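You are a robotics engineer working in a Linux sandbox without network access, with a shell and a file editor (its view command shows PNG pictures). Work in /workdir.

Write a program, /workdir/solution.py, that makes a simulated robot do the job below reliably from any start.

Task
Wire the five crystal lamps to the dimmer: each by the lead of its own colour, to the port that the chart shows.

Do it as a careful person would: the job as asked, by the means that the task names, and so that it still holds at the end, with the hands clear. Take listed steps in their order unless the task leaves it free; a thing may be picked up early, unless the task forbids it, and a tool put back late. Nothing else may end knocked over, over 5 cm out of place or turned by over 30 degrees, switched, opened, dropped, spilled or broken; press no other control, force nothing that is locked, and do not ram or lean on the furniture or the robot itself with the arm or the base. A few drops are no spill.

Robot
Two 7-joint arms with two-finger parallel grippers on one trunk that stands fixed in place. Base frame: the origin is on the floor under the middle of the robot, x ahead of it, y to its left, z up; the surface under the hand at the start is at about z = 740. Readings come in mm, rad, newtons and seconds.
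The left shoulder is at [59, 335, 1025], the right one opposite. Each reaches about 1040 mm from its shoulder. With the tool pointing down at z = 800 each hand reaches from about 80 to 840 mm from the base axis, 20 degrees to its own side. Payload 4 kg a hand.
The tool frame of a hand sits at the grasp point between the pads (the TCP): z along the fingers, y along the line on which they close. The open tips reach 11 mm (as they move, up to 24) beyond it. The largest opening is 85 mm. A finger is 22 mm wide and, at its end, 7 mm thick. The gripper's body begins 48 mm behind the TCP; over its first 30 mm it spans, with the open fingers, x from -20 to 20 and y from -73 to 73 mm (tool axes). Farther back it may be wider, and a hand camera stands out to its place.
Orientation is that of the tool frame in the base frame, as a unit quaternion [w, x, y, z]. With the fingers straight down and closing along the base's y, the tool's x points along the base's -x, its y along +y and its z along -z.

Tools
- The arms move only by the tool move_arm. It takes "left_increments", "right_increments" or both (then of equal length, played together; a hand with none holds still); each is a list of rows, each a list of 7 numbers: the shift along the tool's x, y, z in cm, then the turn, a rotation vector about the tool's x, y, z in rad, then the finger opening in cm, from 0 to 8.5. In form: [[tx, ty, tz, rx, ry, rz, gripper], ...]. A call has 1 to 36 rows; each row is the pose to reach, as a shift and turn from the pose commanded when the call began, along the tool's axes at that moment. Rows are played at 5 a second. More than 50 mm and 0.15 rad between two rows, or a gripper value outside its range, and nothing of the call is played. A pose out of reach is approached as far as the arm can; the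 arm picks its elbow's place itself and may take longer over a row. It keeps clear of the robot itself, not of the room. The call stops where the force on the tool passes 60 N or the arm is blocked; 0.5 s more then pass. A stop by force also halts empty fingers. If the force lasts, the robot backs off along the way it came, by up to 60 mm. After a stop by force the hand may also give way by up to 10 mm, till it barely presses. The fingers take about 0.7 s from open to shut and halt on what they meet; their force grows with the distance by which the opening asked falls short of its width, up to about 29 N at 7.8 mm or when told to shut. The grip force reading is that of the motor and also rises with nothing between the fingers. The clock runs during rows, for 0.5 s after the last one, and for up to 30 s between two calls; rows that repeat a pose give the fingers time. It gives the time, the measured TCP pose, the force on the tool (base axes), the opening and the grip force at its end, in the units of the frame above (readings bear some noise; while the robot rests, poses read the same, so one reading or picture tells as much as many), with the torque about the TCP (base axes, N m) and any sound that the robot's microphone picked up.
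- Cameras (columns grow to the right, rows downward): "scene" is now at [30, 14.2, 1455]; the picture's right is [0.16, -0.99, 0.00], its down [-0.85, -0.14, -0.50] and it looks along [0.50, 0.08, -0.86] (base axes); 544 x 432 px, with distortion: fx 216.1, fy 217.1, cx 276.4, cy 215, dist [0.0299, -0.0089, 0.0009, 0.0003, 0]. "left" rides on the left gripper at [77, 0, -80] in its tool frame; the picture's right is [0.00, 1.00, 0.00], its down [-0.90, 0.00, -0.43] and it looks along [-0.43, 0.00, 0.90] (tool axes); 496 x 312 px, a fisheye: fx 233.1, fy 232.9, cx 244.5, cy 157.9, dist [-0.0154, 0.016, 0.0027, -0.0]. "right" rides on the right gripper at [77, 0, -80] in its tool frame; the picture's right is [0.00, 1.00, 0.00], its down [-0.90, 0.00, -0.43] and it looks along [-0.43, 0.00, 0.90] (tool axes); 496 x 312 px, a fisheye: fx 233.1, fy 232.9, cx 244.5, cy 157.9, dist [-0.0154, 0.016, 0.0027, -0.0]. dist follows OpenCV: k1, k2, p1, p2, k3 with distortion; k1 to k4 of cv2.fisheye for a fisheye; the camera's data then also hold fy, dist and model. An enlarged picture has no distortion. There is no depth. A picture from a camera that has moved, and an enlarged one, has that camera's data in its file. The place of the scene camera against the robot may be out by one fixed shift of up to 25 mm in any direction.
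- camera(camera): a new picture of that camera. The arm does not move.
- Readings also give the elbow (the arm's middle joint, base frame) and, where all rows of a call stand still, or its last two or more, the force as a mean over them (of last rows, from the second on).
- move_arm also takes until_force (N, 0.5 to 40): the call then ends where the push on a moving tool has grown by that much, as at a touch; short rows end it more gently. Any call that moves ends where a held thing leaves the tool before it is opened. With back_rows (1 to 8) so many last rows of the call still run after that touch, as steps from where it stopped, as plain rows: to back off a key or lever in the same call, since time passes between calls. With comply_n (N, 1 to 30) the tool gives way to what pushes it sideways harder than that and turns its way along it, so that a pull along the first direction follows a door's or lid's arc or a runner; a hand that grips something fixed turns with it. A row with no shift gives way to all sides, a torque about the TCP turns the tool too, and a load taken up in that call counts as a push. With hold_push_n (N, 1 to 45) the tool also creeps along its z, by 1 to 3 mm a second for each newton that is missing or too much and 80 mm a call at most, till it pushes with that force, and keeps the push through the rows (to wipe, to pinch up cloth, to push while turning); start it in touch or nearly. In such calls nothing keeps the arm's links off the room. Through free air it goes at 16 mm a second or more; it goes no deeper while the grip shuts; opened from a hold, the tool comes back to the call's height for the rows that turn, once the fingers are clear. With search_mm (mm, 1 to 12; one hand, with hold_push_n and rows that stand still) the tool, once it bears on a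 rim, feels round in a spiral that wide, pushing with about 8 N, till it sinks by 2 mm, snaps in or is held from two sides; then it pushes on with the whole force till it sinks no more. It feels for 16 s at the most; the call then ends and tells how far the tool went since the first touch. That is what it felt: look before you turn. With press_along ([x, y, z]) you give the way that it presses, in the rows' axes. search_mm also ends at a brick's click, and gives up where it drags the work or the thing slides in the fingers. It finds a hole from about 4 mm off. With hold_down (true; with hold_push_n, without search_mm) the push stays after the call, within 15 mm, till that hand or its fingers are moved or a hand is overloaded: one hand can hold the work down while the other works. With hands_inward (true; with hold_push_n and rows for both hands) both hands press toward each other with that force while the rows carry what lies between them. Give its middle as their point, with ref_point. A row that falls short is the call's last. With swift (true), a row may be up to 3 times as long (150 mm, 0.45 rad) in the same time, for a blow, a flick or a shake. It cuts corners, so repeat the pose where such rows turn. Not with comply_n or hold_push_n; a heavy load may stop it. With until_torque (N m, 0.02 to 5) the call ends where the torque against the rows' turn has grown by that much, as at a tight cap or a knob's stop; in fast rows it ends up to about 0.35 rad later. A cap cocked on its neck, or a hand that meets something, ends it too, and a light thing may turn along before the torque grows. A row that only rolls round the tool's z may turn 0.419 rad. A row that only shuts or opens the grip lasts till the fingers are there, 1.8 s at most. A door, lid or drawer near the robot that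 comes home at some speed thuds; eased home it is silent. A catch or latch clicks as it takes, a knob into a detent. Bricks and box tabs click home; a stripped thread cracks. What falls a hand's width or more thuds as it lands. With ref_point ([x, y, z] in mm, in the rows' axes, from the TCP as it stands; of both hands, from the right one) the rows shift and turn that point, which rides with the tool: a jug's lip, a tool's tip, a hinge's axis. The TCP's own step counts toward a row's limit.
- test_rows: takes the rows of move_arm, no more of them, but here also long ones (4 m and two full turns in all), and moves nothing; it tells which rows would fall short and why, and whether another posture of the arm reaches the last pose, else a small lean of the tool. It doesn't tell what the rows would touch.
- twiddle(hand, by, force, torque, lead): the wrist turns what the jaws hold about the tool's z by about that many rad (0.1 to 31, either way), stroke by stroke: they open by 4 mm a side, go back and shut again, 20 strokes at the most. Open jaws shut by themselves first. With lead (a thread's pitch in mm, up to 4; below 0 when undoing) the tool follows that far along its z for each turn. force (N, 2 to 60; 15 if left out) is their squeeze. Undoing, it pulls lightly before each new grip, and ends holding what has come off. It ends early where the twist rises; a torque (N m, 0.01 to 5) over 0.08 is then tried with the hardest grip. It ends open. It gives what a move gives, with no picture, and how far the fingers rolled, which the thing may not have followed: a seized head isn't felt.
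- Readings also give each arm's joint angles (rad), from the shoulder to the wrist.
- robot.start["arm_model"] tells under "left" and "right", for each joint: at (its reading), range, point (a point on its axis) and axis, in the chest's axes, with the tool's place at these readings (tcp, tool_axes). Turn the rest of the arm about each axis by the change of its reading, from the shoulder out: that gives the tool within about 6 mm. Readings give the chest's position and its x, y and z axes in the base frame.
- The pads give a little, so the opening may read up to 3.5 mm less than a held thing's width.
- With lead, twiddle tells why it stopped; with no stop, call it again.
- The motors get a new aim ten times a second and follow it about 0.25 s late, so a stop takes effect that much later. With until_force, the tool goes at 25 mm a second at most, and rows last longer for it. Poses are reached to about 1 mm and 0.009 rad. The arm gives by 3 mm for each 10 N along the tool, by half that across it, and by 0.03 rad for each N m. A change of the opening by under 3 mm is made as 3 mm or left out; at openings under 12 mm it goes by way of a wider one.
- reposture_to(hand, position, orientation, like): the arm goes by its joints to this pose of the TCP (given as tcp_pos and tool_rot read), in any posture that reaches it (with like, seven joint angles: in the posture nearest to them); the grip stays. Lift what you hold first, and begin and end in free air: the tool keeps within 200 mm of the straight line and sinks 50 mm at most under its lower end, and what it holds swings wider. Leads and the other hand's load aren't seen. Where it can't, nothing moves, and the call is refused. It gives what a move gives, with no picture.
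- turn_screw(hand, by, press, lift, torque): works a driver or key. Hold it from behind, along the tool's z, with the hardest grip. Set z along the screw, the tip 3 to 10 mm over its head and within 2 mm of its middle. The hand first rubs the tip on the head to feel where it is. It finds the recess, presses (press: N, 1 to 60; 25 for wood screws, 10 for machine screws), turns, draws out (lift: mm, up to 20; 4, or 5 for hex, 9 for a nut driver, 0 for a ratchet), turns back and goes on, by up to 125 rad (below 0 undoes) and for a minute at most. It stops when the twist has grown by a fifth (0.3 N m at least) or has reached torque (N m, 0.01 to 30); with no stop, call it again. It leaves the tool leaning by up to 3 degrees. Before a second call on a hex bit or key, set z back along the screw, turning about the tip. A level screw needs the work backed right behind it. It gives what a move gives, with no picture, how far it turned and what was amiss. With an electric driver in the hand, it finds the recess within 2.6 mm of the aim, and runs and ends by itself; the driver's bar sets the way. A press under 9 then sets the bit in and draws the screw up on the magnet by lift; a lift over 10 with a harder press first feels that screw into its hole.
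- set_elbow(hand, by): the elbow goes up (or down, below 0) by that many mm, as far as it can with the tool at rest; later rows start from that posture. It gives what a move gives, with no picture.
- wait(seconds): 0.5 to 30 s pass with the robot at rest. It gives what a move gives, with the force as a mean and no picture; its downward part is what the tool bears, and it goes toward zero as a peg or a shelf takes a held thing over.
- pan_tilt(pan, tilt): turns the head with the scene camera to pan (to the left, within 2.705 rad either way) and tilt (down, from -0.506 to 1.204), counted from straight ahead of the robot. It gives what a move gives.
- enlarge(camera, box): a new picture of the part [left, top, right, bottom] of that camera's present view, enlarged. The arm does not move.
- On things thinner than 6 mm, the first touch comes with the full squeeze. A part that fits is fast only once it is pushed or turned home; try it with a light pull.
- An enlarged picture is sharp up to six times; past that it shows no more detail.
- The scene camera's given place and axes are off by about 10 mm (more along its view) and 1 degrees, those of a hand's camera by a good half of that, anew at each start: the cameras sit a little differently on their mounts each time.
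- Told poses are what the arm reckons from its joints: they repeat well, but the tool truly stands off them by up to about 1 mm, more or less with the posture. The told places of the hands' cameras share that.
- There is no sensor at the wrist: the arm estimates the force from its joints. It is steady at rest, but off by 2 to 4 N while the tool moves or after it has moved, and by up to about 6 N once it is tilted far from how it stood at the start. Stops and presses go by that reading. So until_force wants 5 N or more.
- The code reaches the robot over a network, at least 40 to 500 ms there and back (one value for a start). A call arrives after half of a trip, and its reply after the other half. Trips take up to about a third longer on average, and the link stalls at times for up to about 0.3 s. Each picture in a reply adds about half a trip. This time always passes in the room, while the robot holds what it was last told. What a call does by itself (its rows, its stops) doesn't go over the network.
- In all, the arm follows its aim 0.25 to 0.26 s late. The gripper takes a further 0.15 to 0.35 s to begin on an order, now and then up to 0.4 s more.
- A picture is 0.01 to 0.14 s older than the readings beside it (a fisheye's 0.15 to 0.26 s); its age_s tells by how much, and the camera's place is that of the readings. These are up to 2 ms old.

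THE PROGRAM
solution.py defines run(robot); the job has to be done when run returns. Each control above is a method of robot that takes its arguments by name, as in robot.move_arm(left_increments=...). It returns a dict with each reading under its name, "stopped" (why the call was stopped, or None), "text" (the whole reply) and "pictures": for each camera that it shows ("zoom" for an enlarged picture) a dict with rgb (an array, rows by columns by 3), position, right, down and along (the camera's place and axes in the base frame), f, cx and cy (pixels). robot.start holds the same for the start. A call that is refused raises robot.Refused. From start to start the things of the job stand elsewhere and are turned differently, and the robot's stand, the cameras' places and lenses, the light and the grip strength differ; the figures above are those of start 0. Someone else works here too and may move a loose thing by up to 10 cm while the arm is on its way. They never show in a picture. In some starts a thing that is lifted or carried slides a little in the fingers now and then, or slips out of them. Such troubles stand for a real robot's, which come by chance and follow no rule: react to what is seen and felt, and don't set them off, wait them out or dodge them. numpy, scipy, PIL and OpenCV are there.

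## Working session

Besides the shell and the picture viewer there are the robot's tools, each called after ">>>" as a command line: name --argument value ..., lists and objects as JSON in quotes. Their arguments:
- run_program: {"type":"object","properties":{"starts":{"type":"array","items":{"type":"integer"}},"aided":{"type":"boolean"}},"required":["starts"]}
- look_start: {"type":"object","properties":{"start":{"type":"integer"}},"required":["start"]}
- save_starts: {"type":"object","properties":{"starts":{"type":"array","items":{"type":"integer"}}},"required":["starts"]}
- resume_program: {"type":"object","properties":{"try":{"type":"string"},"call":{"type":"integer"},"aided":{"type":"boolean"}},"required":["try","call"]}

Start 0 reads:
time_s: 0.0
left_tcp_pos: [502.7, 206.4, 1019.2]
left_tool_rot: [0.0, 0.0, 1.0, 0.001]
left_force: [0.0, 0.0, 0.0]
left_ft_torque: [0.0, 0.0, 0.0]
left_gripper_width: 85.2
left_grasp_force: 0.0
left_joint angles: [-0.14, 0.459, -0.639, 1.449, 0.278, 1.325, 2.625]
left_elbow: [239.9, 361.9, 1404.0]
right_tcp_pos: [496.4, -221.3, 1037.5]
right_tool_rot: [0.0, 0.0, 1.0, 0.0]
right_force: [0.0, 0.0, 0.0]
right_ft_torque: [0.0, 0.0, 0.0]
right_gripper_width: 85.2
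right_grasp_force: 0.0
right_joint angles: [-0.405, 0.562, -1.094, 1.433, 0.497, 1.443, 2.454]
right_elbow: [259.2, -424.0, 1383.9]
chest position: [-0.1, 0.1, 1024.8]
chest axes: [[1.0, 0.0004, 0.0], [-0.0004, 1.0, 0.0], [0.0, 0.0, 1.0]]
head pan, tilt: [0.162, 1.042]
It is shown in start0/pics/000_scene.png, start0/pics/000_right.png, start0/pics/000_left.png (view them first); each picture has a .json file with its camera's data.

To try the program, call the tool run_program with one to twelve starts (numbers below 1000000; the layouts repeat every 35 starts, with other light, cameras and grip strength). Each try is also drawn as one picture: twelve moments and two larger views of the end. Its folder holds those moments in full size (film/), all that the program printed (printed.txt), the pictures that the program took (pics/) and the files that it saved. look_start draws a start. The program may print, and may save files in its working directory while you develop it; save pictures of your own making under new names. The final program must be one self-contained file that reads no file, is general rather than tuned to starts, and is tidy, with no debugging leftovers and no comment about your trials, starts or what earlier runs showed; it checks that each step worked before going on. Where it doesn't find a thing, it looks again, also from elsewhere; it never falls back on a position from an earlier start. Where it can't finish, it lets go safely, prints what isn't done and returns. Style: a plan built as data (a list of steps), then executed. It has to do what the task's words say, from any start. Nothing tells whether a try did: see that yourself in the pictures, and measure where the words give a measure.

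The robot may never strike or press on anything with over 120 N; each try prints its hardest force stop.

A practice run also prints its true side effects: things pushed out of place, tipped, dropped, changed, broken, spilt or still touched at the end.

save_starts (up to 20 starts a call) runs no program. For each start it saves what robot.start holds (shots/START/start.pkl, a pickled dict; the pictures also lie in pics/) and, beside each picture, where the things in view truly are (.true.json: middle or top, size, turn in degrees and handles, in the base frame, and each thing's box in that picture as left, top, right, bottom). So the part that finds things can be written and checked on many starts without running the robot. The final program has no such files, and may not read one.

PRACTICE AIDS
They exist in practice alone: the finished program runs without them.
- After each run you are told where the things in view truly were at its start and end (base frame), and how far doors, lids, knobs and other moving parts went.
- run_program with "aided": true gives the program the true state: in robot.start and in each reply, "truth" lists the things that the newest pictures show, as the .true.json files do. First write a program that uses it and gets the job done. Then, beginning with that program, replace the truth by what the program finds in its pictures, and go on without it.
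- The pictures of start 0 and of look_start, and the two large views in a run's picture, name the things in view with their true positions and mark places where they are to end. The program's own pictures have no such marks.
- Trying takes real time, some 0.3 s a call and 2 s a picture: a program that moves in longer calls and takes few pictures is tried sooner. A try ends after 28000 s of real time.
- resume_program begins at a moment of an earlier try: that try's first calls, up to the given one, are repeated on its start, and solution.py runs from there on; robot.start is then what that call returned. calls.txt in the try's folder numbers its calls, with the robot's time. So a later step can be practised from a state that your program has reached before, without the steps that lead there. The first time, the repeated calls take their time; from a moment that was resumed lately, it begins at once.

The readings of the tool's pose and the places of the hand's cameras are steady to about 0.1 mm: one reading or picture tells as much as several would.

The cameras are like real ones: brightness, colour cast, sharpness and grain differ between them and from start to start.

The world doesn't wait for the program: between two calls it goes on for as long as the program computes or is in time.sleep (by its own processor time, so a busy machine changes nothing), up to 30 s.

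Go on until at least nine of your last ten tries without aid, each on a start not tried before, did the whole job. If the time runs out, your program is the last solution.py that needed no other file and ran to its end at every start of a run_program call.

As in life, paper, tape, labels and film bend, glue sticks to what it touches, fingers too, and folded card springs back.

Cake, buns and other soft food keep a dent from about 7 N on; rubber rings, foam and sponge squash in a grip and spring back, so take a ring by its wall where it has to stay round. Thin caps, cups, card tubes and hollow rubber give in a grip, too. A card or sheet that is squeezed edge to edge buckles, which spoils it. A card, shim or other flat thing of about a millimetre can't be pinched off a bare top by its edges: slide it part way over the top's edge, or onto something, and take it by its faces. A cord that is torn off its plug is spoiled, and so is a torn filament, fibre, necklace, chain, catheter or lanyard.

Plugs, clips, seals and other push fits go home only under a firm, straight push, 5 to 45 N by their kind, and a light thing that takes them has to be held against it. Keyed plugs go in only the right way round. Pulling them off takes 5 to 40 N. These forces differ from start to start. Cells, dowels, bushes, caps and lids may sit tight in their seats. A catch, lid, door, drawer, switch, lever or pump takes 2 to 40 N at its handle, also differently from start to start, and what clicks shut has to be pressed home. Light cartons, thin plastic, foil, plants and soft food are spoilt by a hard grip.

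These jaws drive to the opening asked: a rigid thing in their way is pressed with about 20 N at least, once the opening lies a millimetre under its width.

```bash
cd /workdir; ls -laR . | head -50; cat start0/pics/*.json; nproc; python3 -V
```

```text
.:
total 16
drwxr-xr-x  4 agent agent 4096 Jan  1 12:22 .
drwxr-xr-x 22 root  root  4096 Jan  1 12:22 ..
drwxr-xr-x  2 agent agent 4096 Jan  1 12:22 pics
drwxr-xr-x  3 agent agent 4096 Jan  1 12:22 start0

./pics:
total 8
drwxr-xr-x 2 agent agent 4096 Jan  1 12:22 .
drwxr-xr-x 4 agent agent 4096 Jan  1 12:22 ..

./start0:
total 12
drwxr-xr-x 3 agent agent 4096 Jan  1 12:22 .
drwxr-xr-x 4 agent agent 4096 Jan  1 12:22 ..
drwxr-xr-x 2 agent agent 4096 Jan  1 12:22 pics

./start0/pics:
total 908
drwxr-xr-x 2 agent agent   4096 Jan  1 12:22 .
drwxr-xr-x 3 agent agent   4096 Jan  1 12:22 ..
-rw-r--r-- 1 agent agent    263 Jan  1  1970 000_left.json
-rw-r--r-- 1 agent agent 258444 Jan  1  1970 000_left.png
-rw-r--r-- 1 agent agent    268 Jan  1  1970 000_right.json
-rw-r--r-- 1 agent agent 248090 Jan  1  1970 000_right.png
-rw-r--r-- 1 agent agent    269 Jan  1  1970 000_scene.json
-rw-r--r-- 1 agent agent 393754 Jan  1  1970 000_scene.png
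{"position": [425.9, 206.6, 1099.1], "right": [-0.0, 1.0, 0.0022], "down": [0.9026, -0.001, 0.4306], "along": [0.4306, 0.0021, -0.9026], "f": 233.1, "cx": 244.5, "cy": 157.9, "fy": 232.9, "dist": [-0.0154, 0.016, 0.0027, -0.0], "model": "fisheye", "age_s": 0.209}{"position": [420.0, -220.4, 1117.8], "right": [-0.0001, 1.0, 0.0014], "down": [0.9026, -0.0005, 0.4305], "along": [0.4305, 0.0014, -0.9026], "f": 233.1, "cx": 244.5, "cy": 157.9, "fy": 232.9, "dist": [-0.0154, 0.016, 0.0027, -0.0], "model": "fisheye", "age_s": 0.208}{"position": [30.0, 14.2, 1455.0], "right": [0.1626, -0.9867, 0.0], "down": [-0.8522, -0.1405, -0.504], "along": [0.4973, 0.082, -0.8637], "f": 216.1, "cx": 276.4, "cy": 215.0, "fy": 217.1, "dist": [0.0299, -0.0089, 0.0009, 0.0003, 0], "model": "radial", "age_s": 0.09}2
Python 3.13.15
```

View /workdir/start0/pics/000_scene.png

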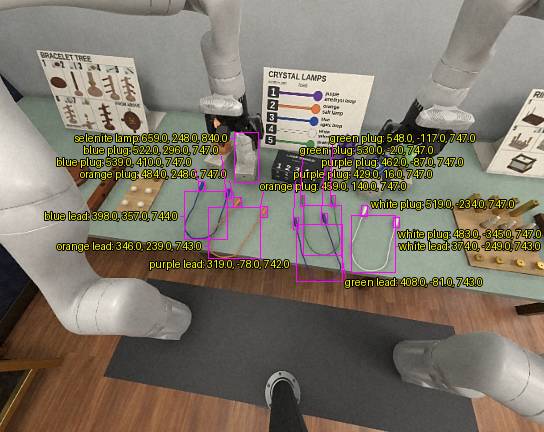

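View /workdir/start0/pics/000_right.png

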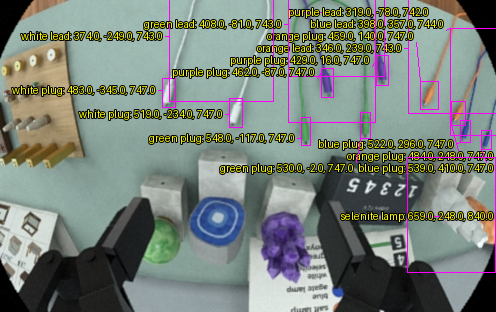

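View /workdir/start0/pics/000_left.png

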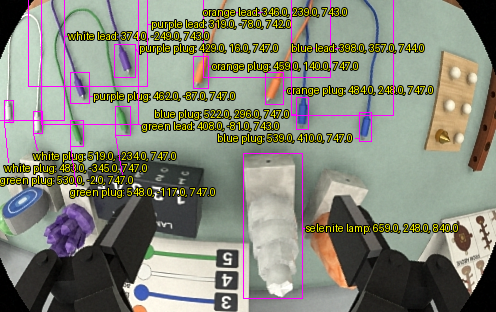

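>>> save_starts --starts '[0,1,2,3,4,5,6,7,8,9,10,11,12,13,14,15,16,17,18,19]'

```text
shots/0: start.pkl, pics/000_scene.true.json, pics/000_right.true.json, pics/000_left.true.json
shots/1: start.pkl, pics/000_scene.true.json, pics/000_right.true.json, pics/000_left.true.json
shots/2: start.pkl, pics/000_scene.true.json, pics/000_right.true.json, pics/000_left.true.json
shots/3: start.pkl, pics/000_scene.true.json, pics/000_right.true.json, pics/000_left.true.json
shots/4: start.pkl, pics/000_scene.true.json, pics/000_right.true.json, pics/000_left.true.json
shots/5: start.pkl, pics/000_scene.true.json, pics/000_right.true.json, pics/000_left.true.json
shots/6: start.pkl, pics/000_scene.true.json, pics/000_right.true.json, pics/000_left.true.json
shots/7: start.pkl, pics/000_scene.true.json, pics/000_right.true.json, pics/000_left.true.json
shots/8: start.pkl, pics/000_scene.true.json, pics/000_right.true.json, pics/000_left.true.json
shots/9: start.pkl, pics/000_scene.true.json, pics/000_right.true.json, pics/000_left.true.json
shots/10: start.pkl, pics/000_scene.true.json, pics/000_right.true.json, pics/000_left.true.json
shots/11: start.pkl, pics/000_scene.true.json, pics/000_right.true.json, pics/000_left.true.json
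shots/12: start.pkl, pics/000_scene.true.json, pics/000_right.true.json, pics/000_left.true.json
shots/13: start.pkl, pics/000_scene.true.json, pics/000_right.true.json, pics/000_left.true.json
shots/14: start.pkl, pics/000_scene.true.json, pics/000_right.true.json, pics/000_left.true.json
shots/15: start.pkl, pics/000_scene.true.json, pics/000_right.true.json, pics/000_left.true.json
shots/16: start.pkl, pics/000_scene.true.json, pics/000_right.true.json, pics/000_left.true.json
shots/17: start.pkl, pics/000_scene.true.json, pics/000_right.true.json, pics/000_left.true.json
shots/18: start.pkl, pics/000_scene.true.json, pics/000_right.true.json, pics/000_left.true.json
shots/19: start.pkl, pics/000_scene.true.json, pics/000_right.true.json, pics/000_left.true.json
```

>>> look_start --start 1

```text
time_s: 0.0
left_tcp_pos: [476.5, 263.1, 1089.5]
left_tool_rot: [0.001, -0.001, 1.0, 0.0]
left_force: [0.0, 0.0, 0.0]
left_ft_torque: [0.0, 0.0, 0.0]
left_gripper_width: 85.1
left_grasp_force: 0.1
left_joint angles: [-0.553, 0.471, -1.15, 1.388, 0.426, 1.55, 2.581]
left_elbow: [213.0, 435.0, 1401.9]
right_tcp_pos: [427.1, -170.5, 1096.2]
right_tool_rot: [0.0, 0.0, 1.0, 0.0]
right_force: [0.0, 0.0, 0.0]
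right_ft_torque: [0.0, 0.0, 0.0]
right_gripper_width: 85.1
right_grasp_force: 0.1
right_joint angles: [-0.241, 0.325, -0.911, 1.438, 0.255, 1.503, 2.48]
right_elbow: [183.9, -367.9, 1425.0]
chest position: [0.0, -0.0, 1024.9]
chest axes: [[1.0, 0.0004, 0.0], [-0.0004, 1.0, 0.0], [0.0, 0.0, 1.0]]
head pan, tilt: [0.18, 0.929]
pictures: runs/002_start1/pics/000_scene.png, runs/002_start1/pics/000_right.png, runs/002_start1/pics/000_left.png
```

```bash
cd /workdir; ls shots/0 shots/0/pics runs runs/*; cat shots/0/pics/000_scene.true.json; echo; cat shots/0/pics/000_left.true.json; python3 -c "
import pickle
d=pickle.load(open('shots/0/start.pkl','rb'))
for k,v in d.items():
    if k=='pictures':
        for c,p in v.items(): print(c,{a:(b.shape if a=='rgb' else b) for a,b in p.items()})
    else: print(k,repr(v))
"
```

```text
runs:
002_start1

runs/002_start1:
pics

shots/0:
pics
start.pkl

shots/0/pics:
000_left.json
000_left.png
000_left.true.json
000_right.json
000_right.png
000_right.true.json
000_scene.json
000_scene.png
000_scene.true.json
{"time_s": 0.0, "things": [{"name": "orange lead", "centre": [346.0, 239.0, 743.0], "corners": [[273.0, 212.0, 742.0], [437.0, 148.0, 747.0], [462.0, 257.0, 747.0], [294.0, 305.0, 742.0]], "top_z": 747.0, "box": [208, 207, 260, 258]}, {"name": "orange plug", "centre": [484.0, 248.0, 747.0], "size": [14.0, 14.0, 50.0], "yaw": -111.0, "tilt": 90, "foot_top_z": [739.0, 754.0], "box": [233, 197, 241, 207]}, {"name": "orange plug", "centre": [459.0, 140.0, 747.0], "size": [14.0, 14.0, 50.0], "yaw": -109.0, "tilt": 90, "foot_top_z": [740.0, 754.0], "box": [260, 206, 267, 217]}, {"name": "white lead", "centre": [374.0, -249.0, 743.0], "corners": [[300.0, -273.0, 742.0], [462.0, -338.0, 747.0], [497.0, -228.0, 747.0], [314.0, -193.0, 742.0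]], "top_z": 747.0, "box": [351, 215, 395, 272]}, {"name": "white plug", "centre": [519.0, -234.0, 747.0], "size": [14.0, 14.0, 50.0], "yaw": -108.0, "tilt": 90, "foot_top_z": [740.0, 754.0], "box": [361, 205, 367, 216]}, {"name": "white plug", "centre": [483.0, -345.0, 747.0], "size": [14.0, 14.0, 50.0], "yaw": -108.0, "tilt": 90, "foot_top_z": [740.0, 754.0], "box": [393, 217, 399, 227]}, {"name": "purple lead", "centre": [319.0, -78.0, 742.0], "corners": [[241.0, -59.0, 738.0], [271.0, -144.0, 741.0], [440.0, -94.0, 747.0], [408.0, 9.0, 747.0]], "top_z": 747.0, "box": [296, 224, 342, 281]}, {"name": "purple plug", "centre": [429.0, 16.0, 747.0], "size": [14.0, 14.0, 50.0], "yaw": -74.0, "tilt": 90, "foot_top_z": [740.0, 754.0], "box": [293, 217, 298, 229]}, {"name": "purple plug", "centre": [462.0, -87.0, 747.0], "size": [14.0, 14.0, 50.0], "yaw": -74.0, "tilt": 90, "foot_top_z": [739.0, 754.0], "box": [321, 213, 327, 224]}, {"name": "blue lead", "centre": [398.0, 357.0, 744.0], "corners": [[340.0, 406.0, 742.0], [330.0, 310.0, 748.0], [499.0, 296.0, 747.0], [516.0, 411.0, 747.0]], "top_z": 748.0, "box": [184, 191, 227, 239]}, {"name": "blue plug", "centre": [539.0, 410.0, 747.0], "size": [14.0, 14.0, 50.0], "yaw": -91.0, "tilt": 90, "foot_top_z": [739.0, 754.0], "box": [198, 181, 204, 191]}, {"name": "blue plug", "centre": [522.0, 296.0, 747.0], "size": [14.0, 14.0, 50.0], "yaw": -90.0, "tilt": 90, "foot_top_z": [740.0, 754.0], "box": [225, 188, 231, 198]}, {"name": "green lead", "centre": [408.0, -81.0, 743.0], "corners": [[329.0, -57.0, 742.0], [352.0, -136.0, 742.0], [525.0, -121.0, 747.0], [508.0, -6.0, 747.0]], "top_z": 747.0, "box": [303, 205, 341, 255]}, {"name": "green plug", "centre": [530.0, -2.0, 747.0], "size": [14.0, 14.0, 50.0], "yaw": -81.0, "tilt": 90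, "foot_top_z": [740.0, 754.0], "box": [300, 195, 304, 206]}, {"name": "green plug", "centre": [548.0, -117.0, 747.0], "size": [14.0, 14.0, 50.0], "yaw": -81.0, "tilt": 90, "foot_top_z": [740.0, 754.0], "box": [330, 195, 335, 206]}, {"name": "selenite lamp", "centre": [659.0, 248.0, 840.0], "size": [78.0, 130.0, 201.0], "yaw": -85.0, "tilt": 0, "foot_top_z": [740.0, 941.0], "box": [234, 132, 258, 182]}]}
{"time_s": 0.0, "things": [{"name": "orange lead", "centre": [346.0, 239.0, 743.0], "corners": [[273.0, 212.0, 742.0], [437.0, 148.0, 747.0], [462.0, 257.0, 747.0], [294.0, 305.0, 742.0]], "top_z": 747.0, "box": [203, -51, 330, 77]}, {"name": "orange plug", "centre": [484.0, 248.0, 747.0], "size": [14.0, 14.0, 50.0], "yaw": -111.0, "tilt": 90, "foot_top_z": [739.0, 754.0], "box": [265, 72, 283, 104]}, {"name": "orange plug", "centre": [459.0, 140.0, 747.0], "size": [14.0, 14.0, 50.0], "yaw": -109.0, "tilt": 90, "foot_top_z": [740.0, 754.0], "box": [193, 56, 208, 88]}, {"name": "white lead", "centre": [374.0, -249.0, 743.0], "corners": [[300.0, -273.0, 742.0], [462.0, -338.0, 747.0], [497.0, -228.0, 747.0], [314.0, -193.0, 742.0]], "top_z": 747.0, "box": [-6, -3, 64, 120]}, {"name": "white plug", "centre": [519.0, -234.0, 747.0], "size": [14.0, 14.0, 50.0], "yaw": -108.0, "tilt": 90, "foot_top_z": [740.0, 754.0], "box": [33, 111, 42, 133]}, {"name": "white plug", "centre": [483.0, -345.0, 747.0], "size": [14.0, 14.0, 50.0], "yaw": -108.0, "tilt": 90, "foot_top_z": [740.0, 754.0], "box": [4, 100, 13, 122]}, {"name": "purple lead", "centre": [319.0, -78.0, 742.0], "corners": [[241.0, -59.0, 738.0], [271.0, -144.0, 741.0], [440.0, -94.0, 747.0], [408.0, 9.0, 747.0]], "top_z": 747.0, "box": [28, -55, 147, 86]}, {"name": "purple plug", "centre": [429.0, 16.0, 747.0], "size": [14.0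, 14.0, 50.0], "yaw": -74.0, "tilt": 90, "foot_top_z": [740.0, 754.0], "box": [114, 44, 135, 77]}, {"name": "purple plug", "centre": [462.0, -87.0, 747.0], "size": [14.0, 14.0, 50.0], "yaw": -74.0, "tilt": 90, "foot_top_z": [739.0, 754.0], "box": [70, 72, 89, 103]}, {"name": "blue lead", "centre": [398.0, 357.0, 744.0], "corners": [[340.0, 406.0, 742.0], [330.0, 310.0, 748.0], [499.0, 296.0, 747.0], [516.0, 411.0, 747.0]], "top_z": 748.0, "box": [291, -22, 393, 115]}, {"name": "blue plug", "centre": [539.0, 410.0, 747.0], "size": [14.0, 14.0, 50.0], "yaw": -91.0, "tilt": 90, "foot_top_z": [739.0, 754.0], "box": [359, 112, 371, 141]}, {"name": "blue plug", "centre": [522.0, 296.0, 747.0], "size": [14.0, 14.0, 50.0], "yaw": -90.0, "tilt": 90, "foot_top_z": [740.0, 754.0], "box": [296, 97, 308, 129]}, {"name": "green lead", "centre": [408.0, -81.0, 743.0], "corners": [[329.0, -57.0, 742.0], [352.0, -136.0, 742.0], [525.0, -121.0, 747.0], [508.0, -6.0, 747.0]], "top_z": 747.0, "box": [41, -8, 138, 124]}, {"name": "green plug", "centre": [530.0, -2.0, 747.0], "size": [14.0, 14.0, 50.0], "yaw": -81.0, "tilt": 90, "foot_top_z": [740.0, 754.0], "box": [115, 106, 130, 135]}, {"name": "green plug", "centre": [548.0, -117.0, 747.0], "size": [14.0, 14.0, 50.0], "yaw": -81.0, "tilt": 90, "foot_top_z": [740.0, 754.0], "box": [70, 120, 83, 146]}, {"name": "selenite lamp", "centre": [659.0, 248.0, 840.0], "size": [78.0, 130.0, 201.0], "yaw": -85.0, "tilt": 0, "foot_top_z": [740.0, 941.0], "box": [243, 153, 302, 298]}]}stopped None
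text 'time_s: 0.0\nleft_tcp_pos: [502.7, 206.4, 1019.2]\nleft_tool_rot: [0.0, 0.0, 1.0, 0.001]\nleft_force: [0.0, 0.0, 0.0]\nleft_ft_torque: [0.0, 0.0, 0.0]\nleft_gripper_width: 85.2\nleft_grasp_force: 0.0\nleft_joint angles: [-0.14, 0.459, -0.639, 1.449, 0.278, 1.325, 2.625]\nleft_elbow: [239.9, 361.9, 1404.0]\nright_tcp_pos: [496.4, -221.3, 1037.5]\nright_tool_rot: [0.0, 0.0, 1.0, 0.0]\nright_force: [0.0, 0.0, 0.0]\nright_ft_torque: [0.0, 0.0, 0.0]\nright_gripper_width: 85.2\nright_grasp_force: 0.0\nright_joint angles: [-0.405, 0.562, -1.094, 1.433, 0.497, 1.443, 2.454]\nright_elbow: [259.2, -424.0, 1383.9]\nchest position: [-0.1, 0.1, 1024.8]\nchest axes: [[1.0, 0.0004, 0.0], [-0.0004, 1.0, 0.0], [0.0, 0.0, 1.0]]\nhead pan, tilt: [0.162, 1.042]'
time_s 0.0
left_tcp_pos [502.7, 206.4, 1019.2]
left_tool_rot [0.0, 0.0, 1.0, 0.001]
left_force [0.0, 0.0, 0.0]
left_ft_torque [0.0, 0.0, 0.0]
left_gripper_width 85.2
left_grasp_force 0.0
left_joint angles [-0.14, 0.459, -0.639, 1.449, 0.278, 1.325, 2.625]
left_elbow [239.9, 361.9, 1404.0]
right_tcp_pos [496.4, -221.3, 1037.5]
right_tool_rot [0.0, 0.0, 1.0, 0.0]
right_force [0.0, 0.0, 0.0]
right_ft_torque [0.0, 0.0, 0.0]
right_gripper_width 85.2
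right_grasp_force 0.0
right_joint angles [-0.405, 0.562, -1.094, 1.433, 0.497, 1.443, 2.454]
right_elbow [259.2, -424.0, 1383.9]
chest position [-0.1, 0.1, 1024.8]
chest axes [[1.0, 0.0004, 0.0], [-0.0004, 1.0, 0.0], [0.0, 0.0, 1.0]]
head pan, tilt [0.162, 1.042]
scene {'position': array([  30. ,   14.2, 1455. ]), 'right': array([ 0.1626, -0.9867,  0.    ]), 'down': array([-0.8522, -0.1405, -0.504 ]), 'along': array([ 0.4973,  0.082 , -0.8637]), 'f': 216.1, 'cx': 276.4, 'cy': 215.0, 'fy': 217.1, 'dist': array([ 0.0299, -0.0089,  0.0009,  0.0003,  0.    ]), 'model': 'radial', 'age_s': 0.09, 'rgb': (432, 544, 3)}
right {'position': array([ 420. , -220.4, 1117.8]), 'right': array([-1.0e-04,  1.0e+00,  1.4e-03]), 'down': array([ 9.026e-01, -5.000e-04,  4.305e-01]), 'along': array([ 0.4305,  0.0014, -0.9026]), 'f': 233.1, 'cx': 244.5, 'cy': 157.9, 'fy': 232.9, 'dist': array([-0.0154,  0.016 ,  0.0027, -0.    ]), 'model': 'fisheye', 'age_s': 0.208, 'rgb': (312, 496, 3)}
left {'position': array([ 425.9,  206.6, 1099.1]), 'right': array([-0.    ,  1.    ,  0.0022]), 'down': array([ 0.9026, -0.001 ,  0.4306]), 'along': array([ 0.4306,  0.0021, -0.9026]), 'f': 233.1, 'cx': 244.5, 'cy': 157.9, 'fy': 232.9, 'dist': array([-0.0154,  0.016 ,  0.0027, -0.    ]), 'model': 'fisheye', 'age_s': 0.209, 'rgb': (312, 496, 3)}
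arm_model {'left': {'at': [-0.14015, 0.45902, -0.63897, 1.44897, 0.27768, 1.32436, 2.62498], 'range': [[-3.05433, 3.05433], [-2.19911, 2.19911], [-3.05433, 3.05433], [0.03491, 2.53073], [-3.05433, 3.05433], [-2.04204, 2.04204], [-3.05433, 3.05433]], 'point': [[60.0, 330.0, -128.4], [59.3, 335.3, 0.0], [150.6, 354.7, 188.6], [240.3, 362.1, 378.9], [413.4, 256.8, 329.7], [502.6, 205.9, 303.9], [502.7, 206.0, 136.4]], 'axis': [[0.0, 0.0, -1.0], [-0.1397, 0.9902, 0.0], [0.4387, 0.0619, 0.8965], [0.4173, 0.8695, -0.2642], [0.8433, -0.4789, -0.244], [0.4942, 0.8694, 0.0017], [0.0008, 0.0015, -1.0]], 'slides': [False, False, False, False, False, False, False], 'tcp': [502.8, 206.2, -5.6], 'tool_axes': [[-1.0, 0.0002, -0.0008], [0.0002, 1.0, 0.0015], [0.0008, 0.0015, -1.0]]}, 'right': {'at': [-0.40422, 0.56269, -1.09432, 1.43344, 0.49812, 1.44286, 2.45411], 'range': [[-3.05433, 3.05433], [-2.19911, 2.19911], [-3.05433, 3.05433], [0.03491, 2.53073], [-3.05433, 3.05433], [-2.04204, 2.04204], [-3.05433, 3.05433]], 'point': [[60.0, -330.0, -128.4], [57.9, -334.9, 0.0], [158.6, -385.0, 177.9], [258.5, -424.5, 358.9], [415.1, -288.8, 335.5], [496.2, -222.0, 322.1], [496.2, -221.7, 154.7]], 'axis': [[0.0, 0.0, 1.0], [0.3933, 0.9194, 0.0], [-0.4905, 0.2099, -0.8458], [-0.5105, 0.7174, 0.4741], [-0.7668, -0.6293, 0.1266], [-0.6344, 0.773, 0.0002], [-0.0007, -0.0008, 1.0]], 'slides': [False, False, False, False, False, False, False], 'tcp': [496.3, -221.6, 12.6], 'tool_axes': [[-1.0, 0.0003, -0.0007], [0.0003, 1.0, 0.0008], [0.0007, 0.0008, -1.0]]}}
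```

View /workdir/runs/002_start1/pics/000_scene.png

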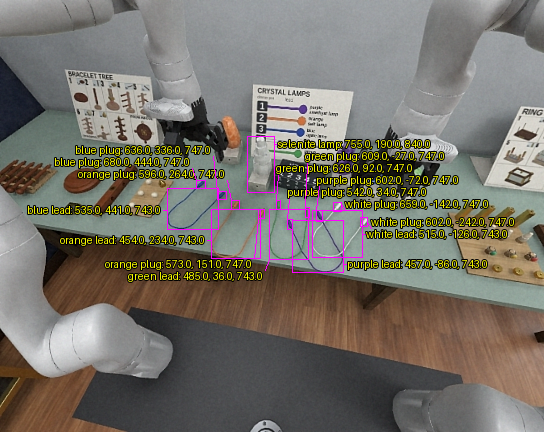

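```bash
cd /workdir; mkdir -p v; cat > mont.py <<'E'
import sys,cv2,numpy as np
def mont(files,out,cols,scale=1,crop=None):
    ims=[]
    for f in files:
        im=cv2.imread(f) if isinstance(f,str) else f
        if crop: im=im[crop[1]:crop[3],crop[0]:crop[2]]
        im=cv2.resize(im,None,fx=scale,fy=scale,interpolation=cv2.INTER_CUBIC)
        if isinstance(f,str): cv2.putText(im,f[-34:],(2,12),0,0.4,(0,255,255),1)
        ims.append(im)
    h=max(i.shape[0] for i in ims); w=max(i.shape[1] for i in ims)
    rows=(len(ims)+cols-1)//cols
    M=np.zeros((rows*h,cols*w,3),np.uint8)
    for k,i in enumerate(ims): M[k//cols*h:k//cols*h+i.shape[0],k%cols*w:k%cols*w+i.shape[1]]=i
    cv2.imwrite(out,M)
if __name__=='__main__':
    mont(sys.argv[4:],sys.argv[1],int(sys.argv[2]),float(sys.argv[3]))
E
python3 -c "
from mont import *
mont([f'shots/{i}/pics/000_scene.png' for i in range(12)],'v/a.png',3,1.8,(110,50,450,300))
mont([f'shots/0/pics/000_{c}.png' for c in ['left','right']],'v/b.png',1,2.4)
"
python3 - <<'E'
import json
for i in range(20):
    th={}
    for c in ['scene','left','right']:
        for t in json.load(open(f'/workdir/shots/{i}/pics/000_{c}.true.json'))['things']:
            th[(t['name'],tuple(t['centre']))]=t
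    print(i,[(k[0],[int(x) for x in k[1]],t.get('yaw')) for k,t in th.items() if 'lead' not in k[0]])
E
```

```text
0 [('orange plug', [484, 248, 747], -111.0), ('orange plug', [459, 140, 747], -109.0), ('white plug', [519, -234, 747], -108.0), ('white plug', [483, -345, 747], -108.0), ('purple plug', [429, 16, 747], -74.0), ('purple plug', [462, -87, 747], -74.0), ('blue plug', [539, 410, 747], -91.0), ('blue plug', [522, 296, 747], -90.0), ('green plug', [530, -2, 747], -81.0), ('green plug', [548, -117, 747], -81.0), ('selenite lamp', [659, 248, 840], -85.0)]
1 [('orange plug', [596, 264, 747], -102.0), ('orange plug', [573, 151, 747], -102.0), ('white plug', [659, -142, 747], -120.0), ('white plug', [602, -242, 747], -120.0), ('purple plug', [542, 34, 747], -62.0), ('purple plug', [602, -72, 747], -61.0), ('blue plug', [680, 444, 747], -112.0), ('blue plug', [636, 336, 747], -112.0), ('green plug', [626, 92, 747], -89.0), ('green plug', [609, -27, 747], -89.0), ('selenite lamp', [755, 190, 840], -94.0)]
2 [('orange plug', [560, 195, 747], -75.0), ('orange plug', [593, 83, 747], -75.0), ('white plug', [452, -100, 747], -60.0), ('white plug', [509, -200, 747], -60.0), ('purple plug', [506, 90, 747], -81.0), ('purple plug', [517, -24, 747], -83.0), ('blue plug', [588, 518, 747], -73.0), ('blue plug', [621, 407, 747], -73.0), ('green plug', [583, 152, 747], -103.0), ('green plug', [557, 39, 747], -103.0), ('agate lamp', [724, -210, 822], -90.0)]
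3 [('orange plug', [477, 153, 747], -81.0), ('orange plug', [482, 41, 747], -86.0), ('white plug', [451, -352, 747], -108.0), ('white plug', [414, -463, 747], -108.0), ('purple plug', [534, -87, 747], -118.0), ('purple plug', [479, -189, 747], -118.0), ('blue plug', [409, 181, 747], -110.0), ('blue plug', [369, 72, 747], -111.0), ('green plug', [434, -14, 747], -112.0), ('green plug', [430, -119, 747], -116.0), ('agate lamp', [605, -360, 822], -92.0)]
4 [('orange plug', [542, 195, 747], -111.0), ('orange plug', [502, 85, 747], -111.0), ('white plug', [540, -311, 747], -116.0), ('white plug', [489, -416, 747], -116.0), ('purple plug', [472, -20, 747], -69.0), ('purple plug', [520, -126, 747], -66.0), ('blue plug', [510, 405, 747], -51.0), ('blue plug', [583, 314, 747], -51.0), ('green plug', [503, 30, 747], -93.0), ('green plug', [496, -86, 747], -94.0), ('amethyst lamp', [684, -201, 827], -93.0)]
5 [('orange plug', [492, 228, 747], -51.0), ('orange plug', [566, 139, 747], -51.0), ('white plug', [485, -248, 747], -67.0), ('white plug', [529, -355, 747], -67.0), ('purple plug', [646, -97, 747], -111.0), ('purple plug', [604, -205, 747], -111.0), ('blue plug', [605, 454, 747], -117.0), ('blue plug', [552, 350, 747], -117.0), ('green plug', [601, 67, 747], -108.0), ('green plug', [498, -34, 747], -105.0), ('selenite lamp', [713, 223, 840], -81.0)]
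6 [('orange plug', [529, 182, 747], -131.0), ('orange plug', [459, 82, 747], -128.0), ('white plug', [426, -207, 747], -72.0), ('white plug', [462, -317, 747], -72.0), ('purple plug', [564, -141, 747], -99.0), ('purple plug', [545, -255, 747], -99.0), ('blue plug', [544, 350, 747], -84.0), ('blue plug', [558, 234, 747], -84.0), ('green plug', [557, 98, 747], -94.0), ('green plug', [549, -17, 747], -94.0), ('amethyst lamp', [673, -193, 827], -86.0)]
7 [('orange plug', [562, 74, 747], -81.0), ('orange plug', [571, -38, 747], -79.0), ('white plug', [595, -195, 747], -87.0), ('white plug', [599, -311, 747], -88.0), ('purple plug', [603, -127, 747], -80.0), ('purple plug', [624, -242, 747], -80.0), ('blue plug', [633, 391, 747], -55.0), ('blue plug', [700, 297, 747], -55.0), ('green plug', [619, 27, 747], -99.0), ('green plug', [602, -85, 747], -100.0), ('agate lamp', [791, -316, 822], -101.0)]
8 [('orange plug', [476, 181, 747], -102.0), ('orange plug', [456, 71, 747], -106.0), ('white plug', [425, -219, 747], -61.0), ('white plug', [481, -321, 747], -61.0), ('purple plug', [550, -43, 747], -77.0), ('purple plug', [575, -156, 747], -77.0), ('blue plug', [512, 364, 747], -97.0), ('blue plug', [498, 249, 747], -97.0), ('green plug', [563, 163, 747], -95.0), ('green plug', [542, 50, 747], -96.0), ('selenite lamp', [691, 188, 840], -68.0)]
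9 [('orange plug', [602, 285, 747], -78.0), ('orange plug', [627, 172, 747], -78.0), ('white plug', [598, -250, 747], -55.0), ('white plug', [664, -346, 747], -55.0), ('purple plug', [647, -61, 747], -84.0), ('purple plug', [659, -176, 747], -84.0), ('blue plug', [661, 473, 747], -86.0), ('blue plug', [668, 357, 747], -86.0), ('green plug', [654, 89, 747], -85.0), ('green plug', [664, -26, 747], -85.0), ('selenite lamp', [782, 286, 840], -86.0)]
10 [('orange plug', [531, 246, 747], -77.0), ('orange plug', [556, 133, 747], -77.0), ('white plug', [596, -136, 747], -92.0), ('white plug', [592, -252, 747], -92.0), ('purple plug', [579, -90, 747], -98.0), ('purple plug', [562, -204, 747], -99.0), ('blue plug', [542, 408, 747], -84.0), ('blue plug', [554, 293, 747], -84.0), ('green plug', [574, 73, 747], -83.0), ('green plug', [588, -42, 747], -83.0), ('selenite lamp', [719, 247, 840], -78.0)]
11 [('orange plug', [496, 68, 747], -124.0), ('orange plug', [430, -28, 747], -124.0), ('white plug', [478, -390, 747], -106.0), ('white plug', [446, -501, 747], -106.0), ('purple plug', [465, -161, 747], -79.0), ('purple plug', [496, -274, 747], -78.0), ('blue plug', [537, 269, 747], -107.0), ('blue plug', [503, 158, 747], -107.0), ('green plug', [502, -91, 747], -94.0), ('green plug', [494, -206, 747], -94.0), ('selenite lamp', [683, 78, 840], -74.0)]
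12 [('orange plug', [475, 184, 747], -85.0), ('orange plug', [492, 71, 747], -83.0), ('white plug', [588, -273, 747], -85.0), ('white plug', [598, -389, 747], -85.0), ('purple plug', [576, -96, 747], -127.0), ('purple plug', [507, -188, 747], -127.0), ('blue plug', [550, 389, 747], -84.0), ('blue plug', [561, 273, 747], -84.0), ('green plug', [575, 114, 747], -103.0), ('green plug', [541, 2, 747], -103.0), ('amethyst lamp', [724, -150, 827], -90.0)]
13 [('orange plug', [499, 160, 747], -98.0), ('orange plug', [483, 45, 747], -98.0), ('white plug', [524, -350, 747], -129.0), ('white plug', [452, -441, 747], -129.0), ('purple plug', [500, -50, 747], -72.0), ('purple plug', [539, -166, 747], -72.0), ('blue plug', [566, 360, 747], -91.0), ('blue plug', [563, 244, 747], -92.0), ('green plug', [542, 6, 747], -106.0), ('green plug', [510, -106, 747], -105.0), ('amethyst lamp', [667, -260, 827], -95.0)]
14 [('orange plug', [537, 23, 747], -100.0), ('orange plug', [517, -92, 747], -100.0), ('white plug', [603, -413, 747], -110.0), ('white plug', [563, -522, 747], -110.0), ('purple plug', [470, -155, 747], -76.0), ('purple plug', [502, -262, 747], -73.0), ('blue plug', [507, 248, 747], -109.0), ('blue plug', [470, 140, 747], -109.0), ('green plug', [597, -60, 747], -110.0), ('green plug', [557, -169, 747], -111.0), ('selenite lamp', [724, 90, 840], -102.0)]
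15 [('orange plug', [471, 192, 747], -72.0), ('orange plug', [507, 82, 747], -72.0), ('white plug', [455, -196, 747], -67.0), ('white plug', [501, -303, 747], -67.0), ('purple plug', [471, -144, 747], -71.0), ('purple plug', [509, -254, 747], -71.0), ('blue plug', [592, 415, 747], -113.0), ('blue plug', [547, 307, 747], -113.0), ('green plug', [544, -25, 747], -93.0), ('green plug', [538, -140, 747], -93.0), ('selenite lamp', [673, 187, 840], -85.0)]
16 [('orange plug', [574, 159, 747], -82.0), ('orange plug', [590, 45, 747], -82.0), ('white plug', [578, -350, 747], -105.0), ('white plug', [556, -461, 747], -104.0), ('purple plug', [623, -171, 747], -77.0), ('purple plug', [643, -287, 747], -78.0), ('blue plug', [685, 373, 747], -68.0), ('blue plug', [729, 265, 747], -68.0), ('green plug', [602, -9, 747], -89.0), ('green plug', [603, -125, 747], -89.0), ('selenite lamp', [784, 124, 840], -88.0)]
17 [('orange plug', [542, 156, 747], -124.0), ('orange plug', [478, 58, 747], -120.0), ('white plug', [458, -157, 747], -74.0), ('white plug', [469, -263, 747], -83.0), ('purple plug', [578, 34, 747], -105.0), ('purple plug', [548, -79, 747], -105.0), ('blue plug', [439, 288, 747], -74.0), ('blue plug', [471, 179, 747], -76.0), ('green plug', [515, -26, 747], -62.0), ('green plug', [569, -129, 747], -63.0), ('selenite lamp', [679, 216, 840], -108.0)]
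18 [('orange plug', [447, 92, 747], -60.0), ('orange plug', [504, -6, 747], -64.0), ('white plug', [532, -320, 747], -73.0), ('white plug', [566, -431, 747], -73.0), ('purple plug', [470, -153, 747], -57.0), ('purple plug', [532, -250, 747], -57.0), ('blue plug', [494, 358, 747], -105.0), ('blue plug', [465, 246, 747], -105.0), ('green plug', [505, 46, 747], -80.0), ('green plug', [512, -71, 747], -77.0), ('amethyst lamp', [653, -201, 827], -85.0)]
19 [('orange plug', [472, 147, 747], -54.0), ('orange plug', [542, 53, 747], -53.0), ('white plug', [547, -390, 747], -84.0), ('white plug', [559, -505, 747], -84.0), ('purple plug', [532, -76, 747], -89.0), ('purple plug', [455, -196, 747], -88.0), ('blue plug', [497, 350, 747], -95.0), ('blue plug', [487, 234, 747], -95.0), ('green plug', [502, -39, 747], -87.0), ('green plug', [542, -148, 747], -83.0), ('selenite lamp', [681, 123, 840], -87.0)]
```

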